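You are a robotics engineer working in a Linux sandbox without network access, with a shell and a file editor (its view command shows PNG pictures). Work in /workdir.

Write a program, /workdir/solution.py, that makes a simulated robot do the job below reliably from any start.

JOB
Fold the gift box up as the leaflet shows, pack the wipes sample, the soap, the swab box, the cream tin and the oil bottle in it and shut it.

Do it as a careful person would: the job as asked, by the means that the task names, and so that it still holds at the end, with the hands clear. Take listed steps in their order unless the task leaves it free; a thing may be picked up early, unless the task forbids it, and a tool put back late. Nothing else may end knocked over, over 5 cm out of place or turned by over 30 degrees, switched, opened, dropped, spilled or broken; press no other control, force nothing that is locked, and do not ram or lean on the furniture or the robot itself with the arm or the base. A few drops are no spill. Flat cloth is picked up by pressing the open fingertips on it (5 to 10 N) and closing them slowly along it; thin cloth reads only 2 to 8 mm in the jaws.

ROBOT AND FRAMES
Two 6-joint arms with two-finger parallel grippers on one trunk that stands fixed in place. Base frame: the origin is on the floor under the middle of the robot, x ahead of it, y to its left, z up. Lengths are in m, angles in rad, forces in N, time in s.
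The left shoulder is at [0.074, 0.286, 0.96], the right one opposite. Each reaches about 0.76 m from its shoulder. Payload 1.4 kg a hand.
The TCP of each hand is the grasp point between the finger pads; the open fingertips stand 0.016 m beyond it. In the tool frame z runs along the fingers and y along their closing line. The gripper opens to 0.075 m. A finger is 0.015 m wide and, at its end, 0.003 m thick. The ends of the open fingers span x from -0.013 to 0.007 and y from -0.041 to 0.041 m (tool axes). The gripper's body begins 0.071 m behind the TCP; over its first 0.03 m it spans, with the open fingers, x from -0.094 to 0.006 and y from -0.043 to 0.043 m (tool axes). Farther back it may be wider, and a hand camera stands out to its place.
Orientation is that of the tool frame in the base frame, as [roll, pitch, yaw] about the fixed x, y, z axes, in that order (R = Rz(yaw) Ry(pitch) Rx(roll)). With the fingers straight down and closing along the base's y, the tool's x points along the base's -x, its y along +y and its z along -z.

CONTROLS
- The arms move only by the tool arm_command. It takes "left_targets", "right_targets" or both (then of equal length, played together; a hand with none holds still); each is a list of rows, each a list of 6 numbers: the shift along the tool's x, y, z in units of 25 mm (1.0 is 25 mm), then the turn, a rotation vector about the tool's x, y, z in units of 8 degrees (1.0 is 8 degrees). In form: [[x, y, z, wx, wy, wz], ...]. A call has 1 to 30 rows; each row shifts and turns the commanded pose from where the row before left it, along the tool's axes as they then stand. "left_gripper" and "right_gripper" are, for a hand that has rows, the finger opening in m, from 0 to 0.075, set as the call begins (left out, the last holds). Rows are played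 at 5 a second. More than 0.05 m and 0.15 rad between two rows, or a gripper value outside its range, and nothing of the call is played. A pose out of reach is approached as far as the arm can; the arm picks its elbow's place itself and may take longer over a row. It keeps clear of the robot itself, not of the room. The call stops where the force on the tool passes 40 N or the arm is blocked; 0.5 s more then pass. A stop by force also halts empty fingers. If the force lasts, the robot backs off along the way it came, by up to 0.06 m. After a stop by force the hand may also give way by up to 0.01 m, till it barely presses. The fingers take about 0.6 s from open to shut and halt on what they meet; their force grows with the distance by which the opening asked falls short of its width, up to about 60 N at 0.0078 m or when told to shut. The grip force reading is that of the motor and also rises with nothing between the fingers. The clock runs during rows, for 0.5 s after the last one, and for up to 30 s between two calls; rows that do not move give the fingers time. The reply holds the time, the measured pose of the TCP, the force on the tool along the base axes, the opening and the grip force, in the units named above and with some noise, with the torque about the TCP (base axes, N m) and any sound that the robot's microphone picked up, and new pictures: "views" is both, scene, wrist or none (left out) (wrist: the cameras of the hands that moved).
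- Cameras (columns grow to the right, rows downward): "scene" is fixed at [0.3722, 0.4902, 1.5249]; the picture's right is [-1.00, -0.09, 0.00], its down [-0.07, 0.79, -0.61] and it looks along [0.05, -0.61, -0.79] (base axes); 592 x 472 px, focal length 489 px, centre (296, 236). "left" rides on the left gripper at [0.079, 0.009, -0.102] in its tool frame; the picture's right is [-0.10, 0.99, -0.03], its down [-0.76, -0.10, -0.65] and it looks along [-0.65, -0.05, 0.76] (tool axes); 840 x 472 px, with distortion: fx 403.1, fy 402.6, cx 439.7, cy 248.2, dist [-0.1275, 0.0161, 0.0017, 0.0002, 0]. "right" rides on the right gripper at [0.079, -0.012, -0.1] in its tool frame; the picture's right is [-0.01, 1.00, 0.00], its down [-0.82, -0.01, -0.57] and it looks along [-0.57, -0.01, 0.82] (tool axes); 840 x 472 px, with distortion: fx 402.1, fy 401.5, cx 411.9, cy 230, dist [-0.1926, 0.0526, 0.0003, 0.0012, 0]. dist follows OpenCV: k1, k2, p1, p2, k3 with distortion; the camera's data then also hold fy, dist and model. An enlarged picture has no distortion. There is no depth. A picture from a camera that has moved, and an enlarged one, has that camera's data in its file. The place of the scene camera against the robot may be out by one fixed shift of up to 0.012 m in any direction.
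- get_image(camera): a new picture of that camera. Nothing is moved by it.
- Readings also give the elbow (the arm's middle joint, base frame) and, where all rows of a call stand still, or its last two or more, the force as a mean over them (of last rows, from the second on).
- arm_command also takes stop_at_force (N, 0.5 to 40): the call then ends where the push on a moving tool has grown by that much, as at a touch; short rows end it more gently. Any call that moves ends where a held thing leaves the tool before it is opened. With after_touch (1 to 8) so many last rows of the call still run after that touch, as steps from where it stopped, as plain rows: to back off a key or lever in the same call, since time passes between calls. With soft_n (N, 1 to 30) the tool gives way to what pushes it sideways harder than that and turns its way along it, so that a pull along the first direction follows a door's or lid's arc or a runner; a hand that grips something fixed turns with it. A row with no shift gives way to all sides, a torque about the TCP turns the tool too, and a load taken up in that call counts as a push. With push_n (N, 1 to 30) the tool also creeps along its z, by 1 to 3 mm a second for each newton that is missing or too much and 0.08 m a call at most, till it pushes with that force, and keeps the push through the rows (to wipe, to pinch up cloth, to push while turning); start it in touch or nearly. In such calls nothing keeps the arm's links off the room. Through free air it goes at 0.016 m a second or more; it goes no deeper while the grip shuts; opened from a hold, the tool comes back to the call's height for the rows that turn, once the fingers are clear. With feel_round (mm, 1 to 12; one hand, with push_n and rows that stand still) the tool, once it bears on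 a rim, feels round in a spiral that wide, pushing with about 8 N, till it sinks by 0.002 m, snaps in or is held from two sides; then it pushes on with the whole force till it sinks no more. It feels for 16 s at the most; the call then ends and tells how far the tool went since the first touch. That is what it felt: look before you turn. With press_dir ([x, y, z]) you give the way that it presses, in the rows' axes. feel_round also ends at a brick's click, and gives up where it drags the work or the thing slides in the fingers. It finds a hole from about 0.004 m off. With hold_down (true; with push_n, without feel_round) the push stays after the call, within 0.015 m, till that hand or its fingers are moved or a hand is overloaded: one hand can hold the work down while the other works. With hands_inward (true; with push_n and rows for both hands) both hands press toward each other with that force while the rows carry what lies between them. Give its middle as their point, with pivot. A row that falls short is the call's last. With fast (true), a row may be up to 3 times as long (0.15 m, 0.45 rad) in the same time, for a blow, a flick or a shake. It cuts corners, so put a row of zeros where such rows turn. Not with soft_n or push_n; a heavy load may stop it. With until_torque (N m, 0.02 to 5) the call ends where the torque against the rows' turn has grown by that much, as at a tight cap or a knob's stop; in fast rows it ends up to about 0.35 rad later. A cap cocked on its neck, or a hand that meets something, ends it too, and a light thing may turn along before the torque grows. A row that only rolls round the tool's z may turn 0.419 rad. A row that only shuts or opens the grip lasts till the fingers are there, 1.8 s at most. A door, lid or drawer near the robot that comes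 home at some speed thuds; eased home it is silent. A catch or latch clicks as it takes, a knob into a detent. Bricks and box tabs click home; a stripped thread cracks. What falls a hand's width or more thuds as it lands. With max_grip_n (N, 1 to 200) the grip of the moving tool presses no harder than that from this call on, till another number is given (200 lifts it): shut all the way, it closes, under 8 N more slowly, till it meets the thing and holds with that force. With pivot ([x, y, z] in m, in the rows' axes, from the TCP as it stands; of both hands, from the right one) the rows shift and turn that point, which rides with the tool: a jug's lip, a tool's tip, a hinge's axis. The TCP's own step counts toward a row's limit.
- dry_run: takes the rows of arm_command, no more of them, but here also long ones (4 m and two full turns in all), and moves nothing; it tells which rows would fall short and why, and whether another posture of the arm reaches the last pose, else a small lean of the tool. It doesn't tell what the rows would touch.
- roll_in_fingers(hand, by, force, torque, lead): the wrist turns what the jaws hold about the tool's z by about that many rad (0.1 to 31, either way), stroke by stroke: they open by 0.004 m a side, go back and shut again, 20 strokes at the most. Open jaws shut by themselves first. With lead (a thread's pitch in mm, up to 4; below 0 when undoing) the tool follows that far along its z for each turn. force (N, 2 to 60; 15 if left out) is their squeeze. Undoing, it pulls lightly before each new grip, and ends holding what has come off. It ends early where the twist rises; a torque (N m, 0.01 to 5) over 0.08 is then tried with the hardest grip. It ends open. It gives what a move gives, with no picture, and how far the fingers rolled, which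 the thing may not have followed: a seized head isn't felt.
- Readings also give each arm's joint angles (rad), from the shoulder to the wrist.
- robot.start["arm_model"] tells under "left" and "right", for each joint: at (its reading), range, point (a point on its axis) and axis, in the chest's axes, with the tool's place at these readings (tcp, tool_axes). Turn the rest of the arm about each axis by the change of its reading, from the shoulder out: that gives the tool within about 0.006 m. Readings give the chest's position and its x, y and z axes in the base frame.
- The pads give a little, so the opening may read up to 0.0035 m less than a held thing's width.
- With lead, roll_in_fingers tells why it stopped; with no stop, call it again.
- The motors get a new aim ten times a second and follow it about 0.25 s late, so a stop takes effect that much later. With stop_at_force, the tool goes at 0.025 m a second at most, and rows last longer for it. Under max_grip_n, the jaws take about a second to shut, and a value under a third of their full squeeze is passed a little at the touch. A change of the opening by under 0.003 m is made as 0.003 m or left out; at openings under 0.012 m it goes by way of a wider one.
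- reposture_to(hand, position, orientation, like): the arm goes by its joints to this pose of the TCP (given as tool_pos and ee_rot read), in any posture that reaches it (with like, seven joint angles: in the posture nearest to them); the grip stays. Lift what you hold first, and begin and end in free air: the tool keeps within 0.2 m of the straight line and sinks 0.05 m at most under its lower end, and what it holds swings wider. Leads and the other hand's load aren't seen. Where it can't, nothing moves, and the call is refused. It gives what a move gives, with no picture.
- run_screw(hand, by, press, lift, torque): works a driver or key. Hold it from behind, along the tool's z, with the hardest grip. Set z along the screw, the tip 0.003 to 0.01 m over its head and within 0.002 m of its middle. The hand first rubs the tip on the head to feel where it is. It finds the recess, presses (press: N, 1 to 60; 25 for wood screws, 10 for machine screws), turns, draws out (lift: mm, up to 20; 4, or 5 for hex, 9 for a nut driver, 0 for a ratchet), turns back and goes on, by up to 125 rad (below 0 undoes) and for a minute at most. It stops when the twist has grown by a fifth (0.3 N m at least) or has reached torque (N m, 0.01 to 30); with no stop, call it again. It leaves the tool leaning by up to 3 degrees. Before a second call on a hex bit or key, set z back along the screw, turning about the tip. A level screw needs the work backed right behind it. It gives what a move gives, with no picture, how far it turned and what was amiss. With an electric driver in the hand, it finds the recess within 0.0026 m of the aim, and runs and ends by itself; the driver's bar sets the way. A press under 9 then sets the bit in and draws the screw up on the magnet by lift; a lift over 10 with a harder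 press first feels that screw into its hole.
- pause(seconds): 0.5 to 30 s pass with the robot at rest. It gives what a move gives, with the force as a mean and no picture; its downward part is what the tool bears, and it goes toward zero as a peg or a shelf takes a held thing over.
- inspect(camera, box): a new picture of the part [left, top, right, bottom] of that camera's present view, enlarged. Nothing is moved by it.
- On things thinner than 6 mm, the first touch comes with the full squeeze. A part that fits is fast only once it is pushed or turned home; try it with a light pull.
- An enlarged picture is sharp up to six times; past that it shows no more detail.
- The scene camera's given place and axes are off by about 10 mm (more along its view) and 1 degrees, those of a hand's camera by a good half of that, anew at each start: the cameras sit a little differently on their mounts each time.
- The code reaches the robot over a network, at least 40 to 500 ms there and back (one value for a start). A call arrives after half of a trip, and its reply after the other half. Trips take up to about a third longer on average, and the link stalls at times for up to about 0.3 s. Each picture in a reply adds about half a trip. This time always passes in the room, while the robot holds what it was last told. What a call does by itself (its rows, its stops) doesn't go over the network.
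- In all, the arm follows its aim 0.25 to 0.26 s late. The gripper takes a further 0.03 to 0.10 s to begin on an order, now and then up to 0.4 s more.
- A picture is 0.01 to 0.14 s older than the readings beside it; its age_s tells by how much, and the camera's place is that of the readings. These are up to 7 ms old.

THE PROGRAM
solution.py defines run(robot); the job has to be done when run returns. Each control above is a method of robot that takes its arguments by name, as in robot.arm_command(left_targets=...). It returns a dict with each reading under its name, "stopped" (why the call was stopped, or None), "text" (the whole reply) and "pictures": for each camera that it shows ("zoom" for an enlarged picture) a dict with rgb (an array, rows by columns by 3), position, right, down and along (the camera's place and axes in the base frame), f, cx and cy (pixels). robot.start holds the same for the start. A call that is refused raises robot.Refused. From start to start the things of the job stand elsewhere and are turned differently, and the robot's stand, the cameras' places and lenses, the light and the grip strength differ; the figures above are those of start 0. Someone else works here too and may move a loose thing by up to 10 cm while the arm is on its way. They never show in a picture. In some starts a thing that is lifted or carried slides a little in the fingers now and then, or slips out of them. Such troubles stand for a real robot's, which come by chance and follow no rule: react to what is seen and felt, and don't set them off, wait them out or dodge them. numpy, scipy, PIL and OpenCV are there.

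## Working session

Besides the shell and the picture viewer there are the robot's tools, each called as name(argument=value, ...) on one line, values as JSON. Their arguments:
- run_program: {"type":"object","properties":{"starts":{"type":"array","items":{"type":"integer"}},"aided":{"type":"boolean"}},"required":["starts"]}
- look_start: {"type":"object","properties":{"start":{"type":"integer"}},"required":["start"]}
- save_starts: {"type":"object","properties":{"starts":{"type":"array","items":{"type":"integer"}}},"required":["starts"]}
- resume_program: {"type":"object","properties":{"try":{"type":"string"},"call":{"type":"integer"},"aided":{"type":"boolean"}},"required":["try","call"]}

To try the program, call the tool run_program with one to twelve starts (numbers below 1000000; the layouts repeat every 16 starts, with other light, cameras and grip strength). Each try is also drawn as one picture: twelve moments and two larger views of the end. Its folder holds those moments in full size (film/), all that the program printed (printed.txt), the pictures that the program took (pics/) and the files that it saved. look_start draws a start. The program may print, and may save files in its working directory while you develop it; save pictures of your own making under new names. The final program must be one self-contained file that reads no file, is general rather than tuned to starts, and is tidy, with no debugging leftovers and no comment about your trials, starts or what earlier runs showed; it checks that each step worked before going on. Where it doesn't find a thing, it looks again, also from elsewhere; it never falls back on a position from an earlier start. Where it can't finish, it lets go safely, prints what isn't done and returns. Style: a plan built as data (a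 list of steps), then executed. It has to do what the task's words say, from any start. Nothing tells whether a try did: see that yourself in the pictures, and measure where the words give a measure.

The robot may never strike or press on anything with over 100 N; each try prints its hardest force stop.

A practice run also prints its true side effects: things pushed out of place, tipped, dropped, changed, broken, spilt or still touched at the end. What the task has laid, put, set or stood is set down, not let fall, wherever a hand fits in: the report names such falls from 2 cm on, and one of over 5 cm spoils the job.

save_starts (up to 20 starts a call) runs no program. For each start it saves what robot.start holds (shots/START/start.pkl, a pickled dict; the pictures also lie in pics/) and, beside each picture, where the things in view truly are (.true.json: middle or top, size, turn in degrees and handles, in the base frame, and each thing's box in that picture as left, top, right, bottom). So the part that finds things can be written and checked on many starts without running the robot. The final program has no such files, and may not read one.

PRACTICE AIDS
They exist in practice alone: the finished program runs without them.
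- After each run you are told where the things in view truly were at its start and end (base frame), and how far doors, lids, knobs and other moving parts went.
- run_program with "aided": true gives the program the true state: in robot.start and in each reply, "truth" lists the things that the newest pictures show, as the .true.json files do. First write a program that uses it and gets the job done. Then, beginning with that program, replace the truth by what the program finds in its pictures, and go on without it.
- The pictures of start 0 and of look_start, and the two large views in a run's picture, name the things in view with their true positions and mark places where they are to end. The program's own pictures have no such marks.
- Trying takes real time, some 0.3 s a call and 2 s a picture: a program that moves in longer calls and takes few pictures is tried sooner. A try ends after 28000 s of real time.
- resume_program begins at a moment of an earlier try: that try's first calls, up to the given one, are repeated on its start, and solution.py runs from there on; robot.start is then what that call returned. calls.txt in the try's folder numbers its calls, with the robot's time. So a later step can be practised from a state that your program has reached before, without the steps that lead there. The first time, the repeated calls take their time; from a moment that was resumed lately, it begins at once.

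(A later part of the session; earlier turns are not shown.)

```bash
cd /workdir && cat dev/spoil.py && cat dev/full.py && cat dev/harness.py && diff solution.py dev/spoil.py && echo same
```

```text
import sys; sys.path.insert(0,'/workdir/dev')
from harness import *
good=sol.tuck_flap
def bad(*a):
    m=good(*a)
    return m[:3]+[replace(x,frame=at(0,*d),exactly=False) for x,d in zip(m[3:],((17,22),(2,12),(2,12),(-8,12),(-8,12)))]
class D(Dev):
    spoiled=False
    def attempt(s,step):
        if step.part!='lid' or s.spoiled: return super().attempt(step)
        sol.tuck_flap=bad; super().attempt(step); sol.tuck_flap=good
        s.spoiled=s.angles['lid']>20
        if s.spoiled and not step.done(s):
            W,R,p=closings(s.angles),s.fixed_relief(),s.place[:2]
            try: s.shift_box(lambda f:np.minimum(s.best_ways(W,f,R)[0],norm(f[:,:2,3]-p)-10),R)
            except Mishap as e: P('T forced slide',e); s.let_go()
            s.look()
def run(robot):
    w=D(Tap(robot)); w.persist(w.survey); go(w)
import sys; sys.path.insert(0,'/workdir/dev')
from harness import *
def run(robot):
    w=Dev(Tap(robot)); w.persist(w.survey); go(w)
import sys,pickle,glob,time,os
sys.path.insert(0,'/workdir/dev')
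import sol
from sol import *
np.set_printoptions(precision=1,suppress=True,linewidth=170)
TRUE={n:'gift box '+{'flap':'lid flap','left wing':'left lid wing','right wing':'right lid wing'}.get(n,n) for n in FLAT}
SH={n:''.join(w[0] for w in n.split()) if ' ' in n else n for n in FLAT}
def P(*a):
    with open('out.txt','a') as f: print(*a,file=f)
def load(run):
    out=[]
    with open(glob.glob(f"/workdir/runs/{run if '_' in run else run+'*'}/log.pkl")[0],'rb') as f:
        while True:
            try: out.append(pickle.load(f))
            except EOFError: return out
def tr(d):
    s=' '.join(f"{SH[k]}={d[v]['now']:.0f}" for k,v in TRUE.items() if v in d and abs(d[v]['now'])>1.5); b=d.get('gift box')
    return (f"box {np.round(np.array(b['centre'])*1000).astype(int)} {b['yaw']:.0f} "+(f"tilt {b['tilt']} " if b['tilt'] else '') if b else '')+s
class Tap:
    def __init__(s,robot,n=0):
        s.r=robot; s.start=robot.start; s.Refused=robot.Refused; s.n=n; s.truth={}; s.note('start',{},robot.start)
    def note(s,name,kw,r):
        if 'heard' in r: P('  heard',r['heard'])
        for t in r.get('truth') or []: s.truth[t['name']]=dict(t,_n=s.n)
        with open('log.pkl','ab') as f: pickle.dump(dict(n=s.n,name=name,kw=kw,r=dict(r,pictures={k:dict(p,rgb=cv2.imencode('.jpg',np.uint8(p['rgb']))[1]) for k,p in (r.get('pictures') or {}).items()})),f)
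    def __getattr__(s,name):
        if name.startswith('__'): raise AttributeError(name)
        def f(**kw):
            r=getattr(s.r,name)(**kw); s.n+=1; s.note(name,kw,r); return r
        return f
def save(w,tag='',quiet=False):
    t=w.driver.robot; w.driver.robot=None; w.driver.reply=dict(w.driver.reply)
    pickle.dump((w.__dict__,t.truth),open(f'ck{t.n}.pkl','wb')); w.driver.robot=t
    if not quiet: P('ck',t.n,tag,'t',w.driver.reply['clock'])
def ck(run,n=None,cls=None):
    f=sorted(glob.glob(f"/workdir/runs/{run if '_' in run else run+'*'}/ck{n or '*'}.pkl"),key=os.path.getmtime)[0]
    w=object.__new__(cls or Worker); w.__dict__,w.truth0=pickle.load(open(f,'rb')); return w
def restore(robot,run,n,cls=None):
    w=ck(run,n,cls); w.driver.robot=Tap(robot,n); w.driver.robot.truth={**w.truth0,**({} if hasattr(type(robot),'mock') else w.driver.robot.truth)}; return w

def true_place(T):
    b=T['gift box']; c=np.array(b['centre'])*1000; yaw=b['yaw']
    v=[]
    for k in ('front wall','back wall','left side','right side'):
        t=T.get(TRUE[k])
        if t and t.get('_n')==b.get('_n'):
            d=np.array(t['pivot'])*1000-c; h=PANELS[k].hinge; v.append((wrap(atan2(d[1],d[0])-atan2(h[1],h[0])-yaw),norm(np.array(h))**2))
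    if v: yaw+=np.clip(sum(a*b for a,b in v)/(sum(b for a,b in v)+80**2),-.5,.5)
    return at(c[0],c[1],0)@rz(yaw)

def _get(v): return dict(v.__dict__,rgb=cv2.imencode('.png',v.rgb,[cv2.IMWRITE_PNG_COMPRESSION,1])[1])
def _set(v,d): v.__dict__.update(d); v.other_arm=np.r_[[v.other_arm[2]]*6,v.other_arm] if d.get('other_arm') is not None and len(v.other_arm)==19 else d.get('other_arm'); v.rgb=v.rgb if v.rgb.ndim==3 else cv2.imdecode(v.rgb,1)
View.__getstate__,View.__setstate__=_get,_set
def short(A,B={}): return ' '.join(f'{SH[k]}={v:.0f}' for k,v in A.items() if abs(v-B.get(k,0))>2.5)
def I(v): return str(np.round(v).astype(int).tolist()).replace(' ','')
class Dev(Planner):
    """aided: the box comes from the truth. lines: S step, T trouble, rest indented"""
    aided=True; shots=(); i=0
    def true_state(s):
        T=s.driver.robot.truth
        if not hasattr(s,'fix'): s.fix=at(*s.place[:2])@rz(s.place[2])@inv(true_place(T))
        return place_of(s.fix@true_place(T)),{k:T[v]['now'] if v in T else 0 for k,v in TRUE.items()}
    def zoom(s,pts=None):
        v=s.scene0; u=v.project(carry(s.box,box_points(s.angles) if pts is None else pts)); lo,hi=u.min(0)-14,u.max(0)+14
        with suppress(s.driver.robot.Refused): s.driver.robot.inspect(camera='scene',box=[int(max(0,lo[0])),int(max(0,lo[1])),int(min(v.rgb.shape[1],hi[0])),int(min(v.rgb.shape[0],hi[1]))])
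    def survey(s):
        s.scene0=View(s.driver.robot.start['pictures']['scene']); super().survey()
        P('S survey',I(s.place),round(s.table,1),len(s.sightings),len(s.gifts))
        if s.driver.robot.truth: s.true_state()
        save(s); s.views=s.sightings=[]
    def track(s,views):
        T=s.driver.robot.truth; rec=dict(n=s.driver.robot.n,views=views,table=s.table,place=s.place,angles=dict(s.angles),expected=dict(s.expected),gifts=dict(s.gifts))
        out=A,ag,sure=super().track(views); rec['found']=s.place,A; e=''
        if T:
            p,B=rec['true']=s.true_state(); rec['stale']=[n for n in FLAT if T.get(TRUE[n],{}).get('_n',-1)<rec['n']-2]; rec['tilt']=T['gift box']['tilt']
            e=f"err {I(wrap(s.place-p))} {short({k:A[k]-B[k] for k in A if abs(A[k]-B[k])>4})}"
        P('  look',rec['n'],len(views),f'{ag:.2f}','' if sure else 'UNSURE',e)
        with open('looks.pkl','ab') as f: pickle.dump(rec,f)
        return out
    def confirm_box(s,hand):
        p=s.place; super().confirm_box(hand); P('  hover',np.round(s.place-p,1))
    def confirm(s,name,hand):
        try: super().confirm(name,hand)
        finally:
            t=s.driver.robot.truth.get(name)
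            if t: P('  gift',name,I(s.gifts.get(name,[0])),'true',I(place_of(s.fix@at(*np.array(t['centre'][:2])*1000)@rz(t['yaw']))),t['tilt'],t['foot_top_z'])
    def say(s,hand,tag='',key=None):
        d=s.driver; r=d.reply; H=inv(s.box)@s.arms[hand].true_pose(d.read(hand)); F=-s.box[:3,:3].T@r.get(hand+'_mean force',r[hand+'_ft_force'])
        e=f"d{I(H[:3,3]-key.pose[:3,3])} {norm(to_vector(inv(H)@key.pose)[3:]):.0f}deg"; T=d.robot.truth; ch=[]
        if T:
            now={k:T[v]['now'] for k,v in TRUE.items() if v in T}; last=getattr(s,'_last',{}); b=T['gift box']; now['box']=(*np.round(np.array(b['centre'])*1000).astype(int).tolist(),int(b['yaw']),b['tilt'])
            ch=[k for k in now if k not in last or np.abs(np.subtract(now[k],last[k])).max()>1.1]; s._last={**last,**{k:now[k] for k in ch}}
        P(' ',d.robot.n,tag,hand[0],e,'F'+I(F),f"o{d.opening(hand):.1f} g{r[hand+'_grip_force']:.0f}",*[f"{SH[k]}={now[k]:.0f}" if k!='box' else I(now[k]) for k in ch if last])
    def do(s,m,frame):
        s.i+=1
        if m.unless and m.unless(s): return
        try: super().do(m,frame)
        finally:
            for p in (m,m.together):
                if p and not m.arrive: s.say(p.hand,s.i,p.keys[-1].placed(inv(s.box)@frame))
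        if s.i in s.shots: s.zoom()
    def make_way(s,moves,frame):
        s.i=-1; k=moves[1 if len(moves)>1 and moves[1].hand==moves[0].hand else 0].keys[-1]
        P('  way',moves[0].hand,I(k.pose[:3,3]),'z',I(k.pose[:3,2]*10),'y',I(k.pose[:3,1]*10),'q',I(s.arms[moves[0].hand].joints(frame@k.pose))); super().make_way(moves,frame)
    def slide_for(s,*a):
        t=time.time(); m,way=super().slide_for(*a); P('M slide',m[0].hand,I(s.place),'->',I(place_of(way[-1])),f'{time.time()-t:.0f}s'); return m,way
    def put_aside(s,name,k,**kw):
        a=s.gifts[name]; super().put_aside(name,k,**kw); P('M aside',name,I(a),I(s.gifts[name]))
    def attempt(s,step):
        A=dict(s.angles); n=s.driver.robot.n; super().attempt(step); save(s,quiet=True)
        P(f"S {n}-{s.driver.robot.n} {SH.get(step.part,step.part)} {step.what.split()[0]} {I(s.place)} {short(s.angles,A)}{'' if step.done(s) else ' FAILED'}")
def _print(*a):
    if a[0].startswith('  '): P('T',*a)
sol.print=_print
def resume(robot,run,n,cls=Dev):
    w=restore(robot,run,n,cls); w._last={}; w.missed={}; w.views=w.sightings=[]; return w
def plan_of(w):
    if not hasattr(w,'sides'): w.sides=order_of_sides(w)
    return make_plan(*w.sides)
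def go(w,first=0,last=None):
    t=time.time(); plan=plan_of(w)[first:last]
    try: execute(w,plan)
    except Lost as e: P('T lost',e)
    w.park(); P('S end',[p.part for p in plan[:1]],'clock',w.driver.reply['clock'],'real',round(time.time()-t),'cpu',round(time.process_time()),'MB',__import__('resource').getrusage(0).ru_maxrss//1000)
SP=(0,180)
def resume_any(robot,cks):
    """cks: {run: n}; picks the one whose box is where robot.start shows it"""
    r=robot.start; T={t['name']:t for t in r['truth']}
    def off(run):
        U=ck(run,cks[run],Dev).truth0
        return norm(np.subtract(U['gift box']['centre'],T['gift box']['centre']))
    run=min(cks,key=off); w=resume(robot,run,cks[run]); w.cramped=False; w.__dict__.setdefault('trims',{h:np.zeros(3) for h in HANDS}); return w
same
```

```bash
cd /workdir && diff dev/sol_098.py dev/sol.py
```

```text
1379c1379
<     start, backing = angles['back wall'], flap_moment(angles, FLAP_TUCKED) / 27
---
>     start, backing = angles['back wall'], flap_moment(angles) / 27
1397,1398c1397,1398
< def flap_moment(angles, angle):
<     return float(np.clip(4 * (angle - angles['flap']), 0, 165))
---
> def flap_moment(angles):
>     return float(np.clip(2.4 * (FLAP_TUCKED - angles['flap']), 90, 160))
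1402c1402,1405
<     """Steadies the front wall while the lid comes over, then bends the flap and leads it down inside that wall."""
---
>     """Steadies the front wall while the lid comes over, then bends the flap and leads it down inside that wall.
> 
>     The fingers come straight down on the flap before they push inward, or they might land too near its crease to bend it.
>     """
1404c1407
<         return push_on({**FLAT, 'back wall': 90, 'lid': lid, 'flap': flap}, 'flap', 25, leaning(veer - 90, 25, 90), flap_moment(angles, flap))
---
>         return push_on({**FLAT, 'back wall': 90, 'lid': lid, 'flap': flap}, 'flap', 25, leaning(veer - 90, 25, 90), flap_moment(angles))
1406,1407c1409,1410
<     keys = [key(61, flap) for flap in np.linspace(min(angles['flap'], 90) - 20, FLAP_TUCKED, 6)]
<     inside = key(80, FLAP_TUCKED)
---
>     touch, bent, inside = key(61, np.clip(angles['flap'], 55, 75)).pose, key(61, FLAP_TUCKED), key(80, FLAP_TUCKED)
>     above, low = at(z=14) @ touch, at(z=bent.pose[2, 3] + 2 - touch[2, 3]) @ touch
1410,1412c1413,1415
<         Move(hand, at(), [Key(keys[0].pose @ at(z=30)), keys[0]]),
<         Move(hand, at(), keys[1:], stride=8),
<         Move(hand, at(), keys[-1:], exactly=True),
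---
>         Move(hand, at(), [Key(above @ at(z=30)), Key(above), Key(above), Key(touch), Key(low, down(1))], exactly=True),
>         Move(hand, at(), [bent], stride=6),
>         Move(hand, at(), [bent], exactly=True),
1487c1490
< def slide_box(angles, wall, hand, spin, tilt, way):
---
> def slide_box(angles, wall, y, hand, spin, tilt, way):
1489c1492
<     grip = crease(wall) @ at(z=26) @ rz(spin) @ rx(-tilt)
---
>     grip = crease(wall) @ at(0, along_crease(wall, 0, y), 26) @ rz(spin) @ rx(-tilt)
2091c2094
<         """Knacks that take hold of the box and slide it along a way."""
---
>         """Knacks that take hold of the box and slide it along a way. From a half-shut lid the hand leans away."""
2093c2096,2097
<         grips = [partial(slide_box, self.angles, *choice) for choice in product(walls, HANDS, SPINS, (0, -20, 20))]
---
>         y, tilts = (0, (0, -20, 20)) if self.angles['lid'] < 20 else (-20, (10, 22, 33, 42))
>         grips = [partial(slide_box, self.angles, *choice) for choice in product(walls, [y], HANDS, SPINS, tilts)]
2116c2120
<         costs, before = cheapest_ways(usable, np.array([grip.func is slide_box for grip in grips]), toll)
---
>         costs, before = cheapest_ways(usable, np.array([grip.func is slide_box for grip in grips], bool), toll)
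2348c2352
<                                        [wall], HANDS, SPINS, (15, 35), WIDE_TILTS, moved=wall), {wall: 62}, {wall: 52})]
---
>                                        [wall], HANDS, SPINS, (24, 15, 35), WIDE_TILTS, moved=wall), {wall: 62}, {wall: 52})]
2445,2446c2449,2451
<     except Lost as reason:
<         print(f'Giving up, as {reason}. Not done: {", ".join(dict.fromkeys(step.part for step in plan))}.')
---
>     except Exception as reason:
>         job.let_go()
>         print(f'Giving up: {reason}. Not done: {", ".join(dict.fromkeys(step.part for step in plan))}.')
```

run_program(starts=[144,145,146,147,148,149,150,151], aided=true)

```text
start 144: the program ran to its end; ended at 2472 s after 1083 calls; force stops 0; side effects: none; picture: runs/104_start144/film.png
truly, at the start (base frame, m): gift box middle [0.414, 0.071, 0.747], turned -87.0 degrees; wipes sample middle [0.337, -0.27, 0.756], turned 70.0 degrees; gift box inside top [0.416, 0.071, 0.748], turned -87.0 degrees; soap middle [0.511, -0.357, 0.755], turned 128.0 degrees; swab box middle [0.572, -0.136, 0.754], turned 70.0 degrees; cream tin middle [0.36, -0.189, 0.754], turned 3.0 degrees; oil bottle middle [0.437, -0.3, 0.754], turned 75.0 degrees; gift box inner wall middle [0.276, 0.064, 0.747], turned to 0.0 degrees (shut 90.0, open 0.0); gift box wall top middle [0.301, 0.065, 0.747], turned to 0.0 degrees (shut 90.0, open 0.0); gift box front wall middle [0.327, 0.067, 0.747], turned to -0.1 degrees (shut 90.0, open 0.0); gift box right front ear middle [0.332, -0.077, 0.747], turned to -0.0 degrees (shut 90.0, open 0.0); gift box left front ear middle [0.318, 0.21, 0.747], turned to -0.0 degrees (shut 90.0, open 0.0); gift box right side middle [0.421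, -0.073, 0.747], turned to -0.0 degrees (shut 90.0, open 0.0); gift box left side middle [0.407, 0.215, 0.747], turned to -0.0 degrees (shut 90.0, open 0.0); gift box back wall middle [0.501, 0.075, 0.747], turned to -0.0 degrees (shut 90.0, open 0.0); gift box right back ear middle [0.507, -0.069, 0.747], turned to 0.0 degrees (shut 90.0, open 0.0)
truly, at the end (base frame, m): gift box middle [0.497, -0.071, 0.746], turned 43.0 degrees; tub nozzle middle [0.424, 0.392, 0.758], turned -145.0 degrees
truly, parts that move: gift box inner wall turns from 90 (shut) to 0 (open) degrees: 0 at the start, 0 to 111.3 on the way, 91.3 at the end; gift box wall top turns from 90 (shut) to 0 (open) degrees: 0 at the start, 0 to 98.1 on the way, 87.8 at the end; gift box front wall turns from 90 (shut) to 0 (open) degrees: -0.1 at the start, -0.1 to 90.3 on the way, 89.3 at the end; gift box right front ear turns from 90 (shut) to 0 (open) degrees: -0 at the start, -0.9 to 155.5 on the way, 89.6 at the end; gift box left front ear turns from 90 (shut) to 0 (open) degrees: -0 at the start, -0.5 to 153.6 on the way, 89.6 at the end; gift box right side turns from 90 (shut) to 0 (open) degrees: -0 at the start, -0.2 to 132.2 on the way, 89.5 at the end; gift box left side turns from 90 (shut) to 0 (open) degrees: -0 at the start, -0.1 to 132.2 on the way, 89.1 at the end; gift box back wall turns from 90 (shut) to 0 (open) degrees: -0 at the start, -3.9 to 90.7 on the way, 51.8 at the end

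start 145: the program ran to its end; ended at 3396 s after 1336 calls; force stops 0; side effects: none; picture: runs/104_start145/film.png
truly, at the start (base frame, m): gift box middle [0.449, 0.17, 0.749], turned -23.0 degrees; wipes sample middle [0.367, -0.203, 0.759], turned -87.0 degrees; gift box inside top [0.45, 0.171, 0.751], turned -23.0 degrees; soap middle [0.557, -0.069, 0.758], turned 163.0 degrees; swab box middle [0.33, -0.033, 0.757], turned -72.0 degrees; cream tin middle [0.298, -0.2, 0.757], turned -76.0 degrees; oil bottle middle [0.434, -0.13, 0.757], turned 99.0 degrees; gift box left front ear middle [0.282, 0.144, 0.75], turned to -0.0 degrees (shut 90.0, open 0.0); gift box left side middle [0.316, 0.226, 0.749], turned to -0.0 degrees (shut 90.0, open 0.0); gift box inner wall middle [0.395, 0.043, 0.749], turned to 0.0 degrees (shut 90.0, open 0.0); gift box wall top middle [0.405, 0.066, 0.749], turned to 0.0 degrees (shut 90.0, open 0.0); gift box front wall middle [0.415, 0.09, 0.749], turned to -0.1 degrees (shut 90.0, open 0.0); gift box left back ear middle [0.35, 0.305, 0.749], turned to 0.0 degrees (shut 90.0, open 0.0); gift box back wall middle [0.483, 0.25, 0.749], turned to -0.0 degrees (shut 90.0, open 0.0); gift box right front ear middle [0.547, 0.031, 0.75], turned to -0.0 degrees (shut 90.0, open 0.0); gift box left lid wing middle [0.393, 0.379, 0.749], turned to 0.0 degrees (shut 90.0, open 0.0)
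truly, at the end (base frame, m): gift box middle [0.424, 0.05, 0.749], turned 139.0 degrees; wipes sample middle [0.476, -0.005, 0.762], turned -129.0 degrees; gift box inside top [0.423, 0.049, 0.751], turned 139.0 degrees; soap middle [0.449, 0.056, 0.761], turned -42.0 degrees; swab box middle [0.404, 0.025, 0.76], turned -40.0 degrees; cream tin middle [0.35, 0.073, 0.76], turned -27.0 degrees; oil bottle middle [0.386, 0.106, 0.76], turned 139.0 degrees; tub nozzle middle [0.48, 0.571, 0.761], turned -66.0 degrees; wipes roll middle [0.528, 0.629, 0.789], turned -56.0 degrees; tub nozzle middle [0.561, 0.51, 0.761], turned -88.0 degrees
truly, parts that move: gift box left front ear turns from 90 (shut) to 0 (open) degrees: -0 at the start, -0.8 to 148.3 on the way, 89.6 at the end; gift box left side turns from 90 (shut) to 0 (open) degrees: -0 at the start, -0.1 to 132.4 on the way, 89.9 at the end; gift box inner wall turns from 90 (shut) to 0 (open) degrees: 0 at the start, -0.1 to 111.3 on the way, 95.3 at the end; gift box wall top turns from 90 (shut) to 0 (open) degrees: 0 at the start, 0 to 97.3 on the way, 83.7 at the end; gift box front wall turns from 90 (shut) to 0 (open) degrees: -0.1 at the start, -0.1 to 90.5 on the way, 89.4 at the end; gift box left back ear turns from 90 (shut) to 0 (open) degrees: 0 at the start, 0 to 154.6 on the way, 89 at the end; gift box back wall turns from 90 (shut) to 0 (open) degrees: -0 at the start, -4.1 to 90.7 on the way, 51.5 at the end; gift box right front ear turns from 90 (shut) to 0 (open) degrees: -0 at the start, -1 to 155.5 on the way, 89.6 at the end

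start 146: the program ran to its end; ended at 2393 s after 948 calls; force stops 0; side effects: none; picture: runs/104_start146/film.png
truly, at the start (base frame, m): gift box middle [0.367, 0.252, 0.742], turned -23.0 degrees; wipes sample middle [0.339, 0.049, 0.752], turned -179.0 degrees; gift box inside top [0.368, 0.254, 0.744], turned -23.0 degrees; soap middle [0.25, -0.024, 0.751], turned 168.0 degrees; swab box middle [0.387, -0.071, 0.75], turned 21.0 degrees; cream tin middle [0.508, -0.006, 0.75], turned 115.0 degrees; oil bottle middle [0.303, -0.094, 0.75], turned 102.0 degrees; gift box left side middle [0.235, 0.309, 0.742], turned to -0.0 degrees (shut 90.0, open 0.0); gift box front wall middle [0.333, 0.173, 0.742], turned to -0.1 degrees (shut 90.0, open 0.0); gift box left front ear middle [0.2, 0.227, 0.743], turned to -0.0 degrees (shut 90.0, open 0.0); gift box wall top middle [0.323, 0.149, 0.742], turned to 0.0 degrees (shut 90.0, open 0.0); gift box back wall middle [0.401, 0.332, 0.742], turned to -0.0 degrees (shut 90.0, open 0.0); gift box inner wall middle [0.313, 0.125, 0.742], turned to 0.0 degrees (shut 90.0, open 0.0); gift box left back ear middle [0.269, 0.388, 0.742], turned to 0.0 degrees (shut 90.0, open 0.0); gift box lid middle [0.433, 0.407, 0.742], turned to 0.1 degrees (shut 90.0, open 0.0); gift box left lid wing middle [0.311, 0.462, 0.742], turned to 0.0 degrees (shut 90.0, open 0.0)
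truly, at the end (base frame, m): gift box middle [0.34, 0.073, 0.742], turned -10.0 degrees; gift box left back ear middle [0.256, 0.15, 0.765], turned to 89.7 degrees (shut 90.0, open 0.0)
truly, parts that move: gift box left side turns from 90 (shut) to 0 (open) degrees: -0 at the start, -0 to 132.6 on the way, 89.8 at the end; gift box front wall turns from 90 (shut) to 0 (open) degrees: -0.1 at the start, -4.1 to 90.6 on the way, 89.3 at the end; gift box left front ear turns from 90 (shut) to 0 (open) degrees: -0 at the start, -1.7 to 151.8 on the way, 89.6 at the end; gift box wall top turns from 90 (shut) to 0 (open) degrees: 0 at the start, 0 to 98.2 on the way, 87.4 at the end; gift box back wall turns from 90 (shut) to 0 (open) degrees: -0 at the start, -3.9 to 90.7 on the way, 87.4 at the end; gift box inner wall turns from 90 (shut) to 0 (open) degrees: 0 at the start, 0 to 108.5 on the way, 91.7 at the end; gift box left back ear turns from 90 (shut) to 0 (open) degrees: 0 at the start, 0 to 157.8 on the way, 89.7 at the end; gift box lid turns from 90 (shut) to 0 (open) degrees: 0.1 at the start, -0.6 to 95.7 on the way, 95.7 at the end

start 147: the program ran to its end; ended at 2309 s after 915 calls; force stops 0; side effects: none; picture: runs/104_start147/film.png
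truly, at the start (base frame, m): gift box middle [0.291, 0.141, 0.741], turned -73.0 degrees; wipes sample middle [0.474, -0.17, 0.75], turned 150.0 degrees; gift box inside top [0.293, 0.142, 0.742], turned -73.0 degrees; soap middle [0.458, -0.061, 0.749], turned -16.0 degrees; swab box middle [0.32, -0.143, 0.748], turned 86.0 degrees; cream tin middle [0.258, -0.06, 0.75], turned 62.0 degrees; oil bottle middle [0.362, -0.076, 0.748], turned -20.0 degrees; gift box back wall middle [0.374, 0.166, 0.741], turned to -0.0 degrees (shut 90.0, open 0.0); gift box front wall middle [0.208, 0.116, 0.741], turned to -0.0 degrees (shut 90.0, open 0.0); gift box right front ear middle [0.247, -0.023, 0.741], turned to -0.0 degrees (shut 90.0, open 0.0); gift box right side middle [0.333, 0.003, 0.741], turned to -0.0 degrees (shut 90.0, open 0.0); gift box wall top middle [0.183, 0.109, 0.741], turned to -0.0 degrees (shut 90.0, open 0.0); gift box inner wall middle [0.159, 0.101, 0.741], turned to -0.0 degrees (shut 90.0, open 0.0); gift box left side middle [0.25, 0.279, 0.741], turned to 0.0 degrees (shut 90.0, open 0.0); gift box right back ear middle [0.415, 0.028, 0.741], turned to 0.0 degrees (shut 90.0, open 0.0); gift box lid middle [0.452, 0.19, 0.741], turned to -0.0 degrees (shut 90.0, open 0.0)
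truly, at the end (base frame, m): gift box middle [0.389, 0.003, 0.741], turned -16.0 degrees; wipes roll middle [0.177, 0.649, 0.781], turned -25.0 degrees; tub nozzle middle [0.156, 0.498, 0.752], turned -119.0 degrees; tub nozzle middle [0.253, 0.533, 0.752], turned -97.0 degrees; wipes roll middle [0.285, 0.692, 0.781], turned -44.0 degrees; tub nozzle middle [0.368, 0.628, 0.752], turned -60.0 degrees; wipes roll middle [0.387, 0.722, 0.781], turned -67.0 degrees
truly, parts that move: gift box back wall turns from 90 (shut) to 0 (open) degrees: -0 at the start, -3.7 to 90.7 on the way, 87.4 at the end; gift box front wall turns from 90 (shut) to 0 (open) degrees: -0 at the start, -0 to 91.3 on the way, 89.3 at the end; gift box right front ear turns from 90 (shut) to 0 (open) degrees: -0 at the start, -0.8 to 152.5 on the way, 89.6 at the end; gift box right side turns from 90 (shut) to 0 (open) degrees: -0 at the start, -0.1 to 132.2 on the way, 90.5 at the end; gift box wall top turns from 90 (shut) to 0 (open) degrees: -0 at the start, -0 to 98.4 on the way, 87.2 at the end; gift box inner wall turns from 90 (shut) to 0 (open) degrees: -0 at the start, -0 to 111.2 on the way, 91.9 at the end; gift box left side turns from 90 (shut) to 0 (open) degrees: 0 at the start, -0.1 to 131.8 on the way, 89.8 at the end; gift box right back ear turns from 90 (shut) to 0 (open) degrees: 0 at the start, 0 to 158.2 on the way, 89.4 at the end

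start 148: the program ran to its end; ended at 2528 s after 1102 calls; force stops 0; side effects: none; picture: runs/104_start148/film.png
truly, at the start (base frame, m): gift box middle [0.336, 0.264, 0.736], turned 76.0 degrees; wipes sample middle [0.553, 0.061, 0.746], turned 102.0 degrees; gift box inside top [0.334, 0.265, 0.738], turned 76.0 degrees; soap middle [0.461, 0.046, 0.745], turned -104.0 degrees; swab box middle [0.346, 0.05, 0.744], turned 135.0 degrees; cream tin middle [0.505, -0.052, 0.744], turned -154.0 degrees; oil bottle middle [0.393, -0.085, 0.744], turned 21.0 degrees; gift box back wall middle [0.252, 0.286, 0.736], turned to -0.0 degrees (shut 90.0, open 0.0); gift box front wall middle [0.42, 0.243, 0.736], turned to -0.1 degrees (shut 90.0, open 0.0); gift box left side middle [0.301, 0.125, 0.736], turned to -0.0 degrees (shut 90.0, open 0.0); gift box left back ear middle [0.217, 0.146, 0.736], turned to 0.0 degrees (shut 90.0, open 0.0); gift box lid middle [0.173, 0.306, 0.736], turned to 0.1 degrees (shut 90.0, open 0.0); gift box wall top middle [0.445, 0.237, 0.736], turned to 0.0 degrees (shut 90.0, open 0.0); gift box right side middle [0.371, 0.404, 0.736], turned to -0.0 degrees (shut 90.0, open 0.0); gift box inner wall middle [0.47, 0.23, 0.736], turned to 0.0 degrees (shut 90.0, open 0.0); gift box right back ear middle [0.288, 0.425, 0.736], turned to 0.0 degrees (shut 90.0, open 0.0)
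truly, at the end (base frame, m): gift box middle [0.44, 0.207, 0.736], turned 155.0 degrees; wipes sample middle [0.506, 0.168, 0.749], turned -118.0 degrees; gift box inside top [0.439, 0.206, 0.738], turned 155.0 degrees; soap middle [0.455, 0.223, 0.748], turned -25.0 degrees; swab box middle [0.429, 0.179, 0.747], turned 155.0 degrees; cream tin middle [0.362, 0.211, 0.747], turned 30.0 degrees; oil bottle middle [0.388, 0.258, 0.747], turned -23.0 degrees; tub nozzle middle [0.153, 0.579, 0.748], turned -30.0 degrees; tub nozzle middle [0.243, 0.618, 0.748], turned -109.0 degrees; wipes roll middle [0.172, 0.727, 0.776], turned -38.0 degrees; wipes roll middle [0.207, 0.806, 0.776], turned -84.0 degrees; gift box right lid wing middle [0.308, 0.203, 0.827], turned to 87.6 degrees (shut 90.0, open 0.0); gift box right side middle [0.33, 0.259, 0.759], turned to 89.5 degrees (shut 90.0, open 0.0); tub nozzle middle [0.385, 0.735, 0.748], turned -114.0 degrees; wipes roll middle [0.353, 0.803, 0.776], turned -78.0 degrees; gift box right back ear middle [0.327, 0.193, 0.759], turned to 89.3 degrees (shut 90.0, open 0.0)
truly, parts that move: gift box back wall turns from 90 (shut) to 0 (open) degrees: -0 at the start, -3.5 to 90.7 on the way, 52.2 at the end; gift box front wall turns from 90 (shut) to 0 (open) degrees: -0.1 at the start, -3.9 to 91.8 on the way, 89.3 at the end; gift box left side turns from 90 (shut) to 0 (open) degrees: -0 at the start, -0.1 to 131.6 on the way, 89.1 at the end; gift box left back ear turns from 90 (shut) to 0 (open) degrees: 0 at the start, -0.9 to 156.4 on the way, 88.6 at the end; gift box lid turns from 90 (shut) to 0 (open) degrees: 0.1 at the start, -3.2 to 89.1 on the way, 52.8 at the end; gift box wall top turns from 90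 (shut) to 0 (open) degrees: 0 at the start, 0 to 98.4 on the way, 88 at the end; gift box right side turns from 90 (shut) to 0 (open) degrees: -0 at the start, -0.1 to 132.2 on the way, 89.5 at the end; gift box inner wall turns from 90 (shut) to 0 (open) degrees: 0 at the start, 0 to 108.7 on the way, 91.1 at the end

start 149: the program ran to its end; ended at 2477 s after 1051 calls; force stops 0; side effects: none; picture: runs/104_start149/film.png
truly, at the start (base frame, m): gift box middle [0.394, 0.336, 0.751], turned -9.0 degrees; wipes sample middle [0.413, -0.049, 0.761], turned -55.0 degrees; gift box inside top [0.394, 0.337, 0.753], turned -9.0 degrees; soap middle [0.509, -0.054, 0.76], turned -83.0 degrees; swab box middle [0.396, 0.087, 0.759], turned 14.0 degrees; cream tin middle [0.468, -0.131, 0.759], turned 13.0 degrees; oil bottle middle [0.253, -0.049, 0.759], turned 116.0 degrees; gift box wall top middle [0.376, 0.225, 0.751], turned to 0.0 degrees (shut 90.0, open 0.0); gift box front wall middle [0.38, 0.25, 0.751], turned to -0.1 degrees (shut 90.0, open 0.0); gift box left front ear middle [0.237, 0.27, 0.751], turned to -0.0 degrees (shut 90.0, open 0.0); gift box inner wall middle [0.372, 0.2, 0.751], turned to 0.0 degrees (shut 90.0, open 0.0); gift box left side middle [0.251, 0.358, 0.751], turned to -0.0 degrees (shut 90.0, open 0.0); gift box back wall middle [0.407, 0.421, 0.751], turned to -0.0 degrees (shut 90.0, open 0.0); gift box left back ear middle [0.265, 0.443, 0.751], turned to 0.0 degrees (shut 90.0, open 0.0); gift box right front ear middle [0.522, 0.225, 0.751], turned to -0.0 degrees (shut 90.0, open 0.0); gift box right side middle [0.536, 0.313, 0.751], turned to -0.0 degrees (shut 90.0, open 0.0)
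truly, at the end (base frame, m): gift box middle [0.353, 0.125, 0.751], turned -171.0 degrees; tub nozzle middle [0.28, 0.604, 0.763], turned -126.0 degrees; wipes roll middle [0.331, 0.765, 0.791], turned -58.0 degrees; tub nozzle middle [0.425, 0.661, 0.763], turned -33.0 degrees; wipes roll middle [0.414, 0.763, 0.791], turned -128.0 degrees; gift box wall top middle [0.343, 0.185, 0.796], turned to 87.8 degrees (shut 90.0, open 0.0); gift box front wall middle [0.342, 0.188, 0.774], turned to 89.3 degrees (shut 90.0, open 0.0); wipes roll middle [0.48, 0.766, 0.791], turned -128.0 degrees; tub nozzle middle [0.534, 0.647, 0.763], turned -128.0 degrees
truly, parts that move: gift box wall top turns from 90 (shut) to 0 (open) degrees: 0 at the start, 0 to 97.2 on the way, 87.8 at the end; gift box front wall turns from 90 (shut) to 0 (open) degrees: -0.1 at the start, -4 to 90.6 on the way, 89.3 at the end; gift box left front ear turns from 90 (shut) to 0 (open) degrees: -0 at the start, -1.4 to 151.9 on the way, 89.6 at the end; gift box inner wall turns from 90 (shut) to 0 (open) degrees: 0 at the start, 0 to 108.7 on the way, 91.4 at the end; gift box left side turns from 90 (shut) to 0 (open) degrees: -0 at the start, -0.1 to 130.3 on the way, 90.1 at the end; gift box back wall turns from 90 (shut) to 0 (open) degrees: -0 at the start, -6.2 to 90.7 on the way, 87.4 at the end; gift box left back ear turns from 90 (shut) to 0 (open) degrees: 0 at the start, 0 to 157.1 on the way, 89.4 at the end; gift box right front ear turns from 90 (shut) to 0 (open) degrees: -0 at the start, -0 to 155.2 on the way, 89.6 at the end

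start 150: the program ran to its end; ended at 3409 s after 1347 calls; force stops 0; side effects: none; picture: runs/104_start150/film.png
truly, at the start (base frame, m): gift box middle [0.375, 0.277, 0.735], turned -118.0 degrees; wipes sample middle [0.588, -0.012, 0.745], turned -67.0 degrees; gift box inside top [0.376, 0.276, 0.737], turned -118.0 degrees; soap middle [0.496, -0.166, 0.744], turned 112.0 degrees; swab box middle [0.416, -0.08, 0.743], turned 53.0 degrees; cream tin middle [0.345, -0.12, 0.743], turned 113.0 degrees; oil bottle middle [0.597, -0.119, 0.743], turned 11.0 degrees; gift box right side middle [0.307, 0.149, 0.735], turned to -0.0 degrees (shut 90.0, open 0.0); gift box right back ear middle [0.383, 0.109, 0.735], turned to 0.0 degrees (shut 90.0, open 0.0); gift box right front ear middle [0.228, 0.191, 0.736], turned to -0.0 degrees (shut 90.0, open 0.0); gift box right lid wing middle [0.463, 0.079, 0.735], turned to 0.0 degrees (shut 90.0, open 0.0); gift box back wall middle [0.451, 0.236, 0.735], turned to -0.0 degrees (shut 90.0, open 0.0); gift box front wall middle [0.298, 0.318, 0.735], turned to -0.1 degrees (shut 90.0, open 0.0); gift box wall top middle [0.275, 0.33, 0.735], turned to 0.0 degrees (shut 90.0, open 0.0); gift box inner wall middle [0.253, 0.341, 0.735], turned to 0.0 degrees (shut 90.0, open 0.0); gift box lid middle [0.523, 0.198, 0.735], turned to 0.1 degrees (shut 90.0, open 0.0)
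truly, at the end (base frame, m): gift box middle [0.356, 0.204, 0.735], turned -157.0 degrees; wipes sample middle [0.423, 0.233, 0.748], turned -68.0 degrees; gift box inside top [0.357, 0.203, 0.737], turned -157.0 degrees; soap middle [0.359, 0.229, 0.747], turned 24.0 degrees; swab box middle [0.364, 0.168, 0.746], turned 21.0 degrees; cream tin middle [0.272, 0.157, 0.746], turned 30.0 degrees; oil bottle middle [0.285, 0.202, 0.746], turned 12.0 degrees; tub nozzle middle [0.282, 0.515, 0.747], turned -109.0 degrees; tub nozzle middle [0.418, 0.509, 0.747], turned -125.0 degrees; gift box wall top middle [0.332, 0.26, 0.781], turned to 85.9 degrees (shut 90.0, open 0.0); gift box front wall middle [0.33, 0.263, 0.758], turned to 89.4 degrees (shut 90.0, open 0.0); gift box inner wall middle [0.333, 0.257, 0.759], turned to 93.2 degrees (shut 90.0, open 0.0); wipes roll middle [0.458, 0.663, 0.775], turned -145.0 degrees; tub nozzle middle [0.483, 0.543, 0.747], turned -136.0 degrees; gift box lid flap middle [0.373, 0.165, 0.895], turned to 37.3 degrees (shut 90.0, open 0.0); gift box right side middle [0.245, 0.156, 0.758], turned to 90.5 degrees (shut 90.0, open 0.0)
truly, parts that move: gift box right side turns from 90 (shut) to 0 (open) degrees: -0 at the start, -0.1 to 132.2 on the way, 90.5 at the end; gift box right back ear turns from 90 (shut) to 0 (open) degrees: 0 at the start, -1.1 to 154.1 on the way, 89.3 at the end; gift box right front ear turns from 90 (shut) to 0 (open) degrees: -0 at the start, -0 to 153.5 on the way, 89.6 at the end; gift box right lid wing turns from 90 (shut) to 0 (open) degrees: 0 at the start, 0 to 159.1 on the way, 88.5 at the end; gift box back wall turns from 90 (shut) to 0 (open) degrees: -0 at the start, -2.9 to 90.6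 on the way, 52 at the end; gift box front wall turns from 90 (shut) to 0 (open) degrees: -0.1 at the start, -3.9 to 91.9 on the way, 89.4 at the end; gift box wall top turns from 90 (shut) to 0 (open) degrees: 0 at the start, 0 to 98.8 on the way, 85.9 at the end; gift box inner wall turns from 90 (shut) to 0 (open) degrees: 0 at the start, 0 to 111.2 on the way, 93.2 at the end

start 151: the program ran to its end; ended at 2465 s after 1036 calls; force stops 0; side effects: none; picture: runs/104_start151/film.png
truly, at the start (base frame, m): gift box middle [0.452, 0.218, 0.749], turned -97.0 degrees; wipes sample middle [0.459, -0.239, 0.759], turned -92.0 degrees; gift box inside top [0.454, 0.218, 0.751], turned -97.0 degrees; soap middle [0.592, -0.1, 0.758], turned -77.0 degrees; swab box middle [0.286, -0.206, 0.757], turned 82.0 degrees; cream tin middle [0.323, -0.095, 0.757], turned 174.0 degrees; oil bottle middle [0.348, -0.021, 0.757], turned 66.0 degrees; gift box right front ear middle [0.347, 0.086, 0.749], turned to -0.0 degrees (shut 90.0, open 0.0); gift box right side middle [0.435, 0.075, 0.749], turned to -0.0 degrees (shut 90.0, open 0.0); gift box wall top middle [0.34, 0.231, 0.749], turned to 0.0 degrees (shut 90.0, open 0.0); gift box inner wall middle [0.315, 0.234, 0.749], turned to 0.0 degrees (shut 90.0, open 0.0); gift box front wall middle [0.366, 0.228, 0.749], turned to -0.1 degrees (shut 90.0, open 0.0); gift box right back ear middle [0.521, 0.065, 0.749], turned to 0.0 degrees (shut 90.0, open 0.0); gift box back wall middle [0.538, 0.208, 0.749], turned to -0.0 degrees (shut 90.0, open 0.0); gift box left front ear middle [0.38, 0.372, 0.749], turned to -0.0 degrees (shut 90.0, open 0.0); gift box right lid wing middle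 [0.606, 0.065, 0.749], turned to 0.0 degrees (shut 90.0, open 0.0)
truly, at the end (base frame, m): gift box middle [0.502, -0.072, 0.749], turned 17.0 degrees
truly, parts that move: gift box right front ear turns from 90 (shut) to 0 (open) degrees: -0 at the start, -1.3 to 157.1 on the way, 89.6 at the end; gift box right side turns from 90 (shut) to 0 (open) degrees: -0 at the start, -0 to 132 on the way, 89.8 at the end; gift box wall top turns from 90 (shut) to 0 (open) degrees: 0 at the start, 0 to 97.2 on the way, 87.3 at the end; gift box inner wall turns from 90 (shut) to 0 (open) degrees: 0 at the start, 0 to 111 on the way, 91.8 at the end; gift box front wall turns from 90 (shut) to 0 (open) degrees: -0.1 at the start, -0.1 to 91.8 on the way, 89.3 at the end; gift box right back ear turns from 90 (shut) to 0 (open) degrees: 0 at the start, 0 to 154.4 on the way, 89.3 at the end; gift box back wall turns from 90 (shut) to 0 (open) degrees: -0 at the start, -3.4 to 90.6 on the way, 86.9 at the end; gift box left front ear turns from 90 (shut) to 0 (open) degrees: -0 at the start, -0.9 to 152 on the way, 89.6 at the end
```

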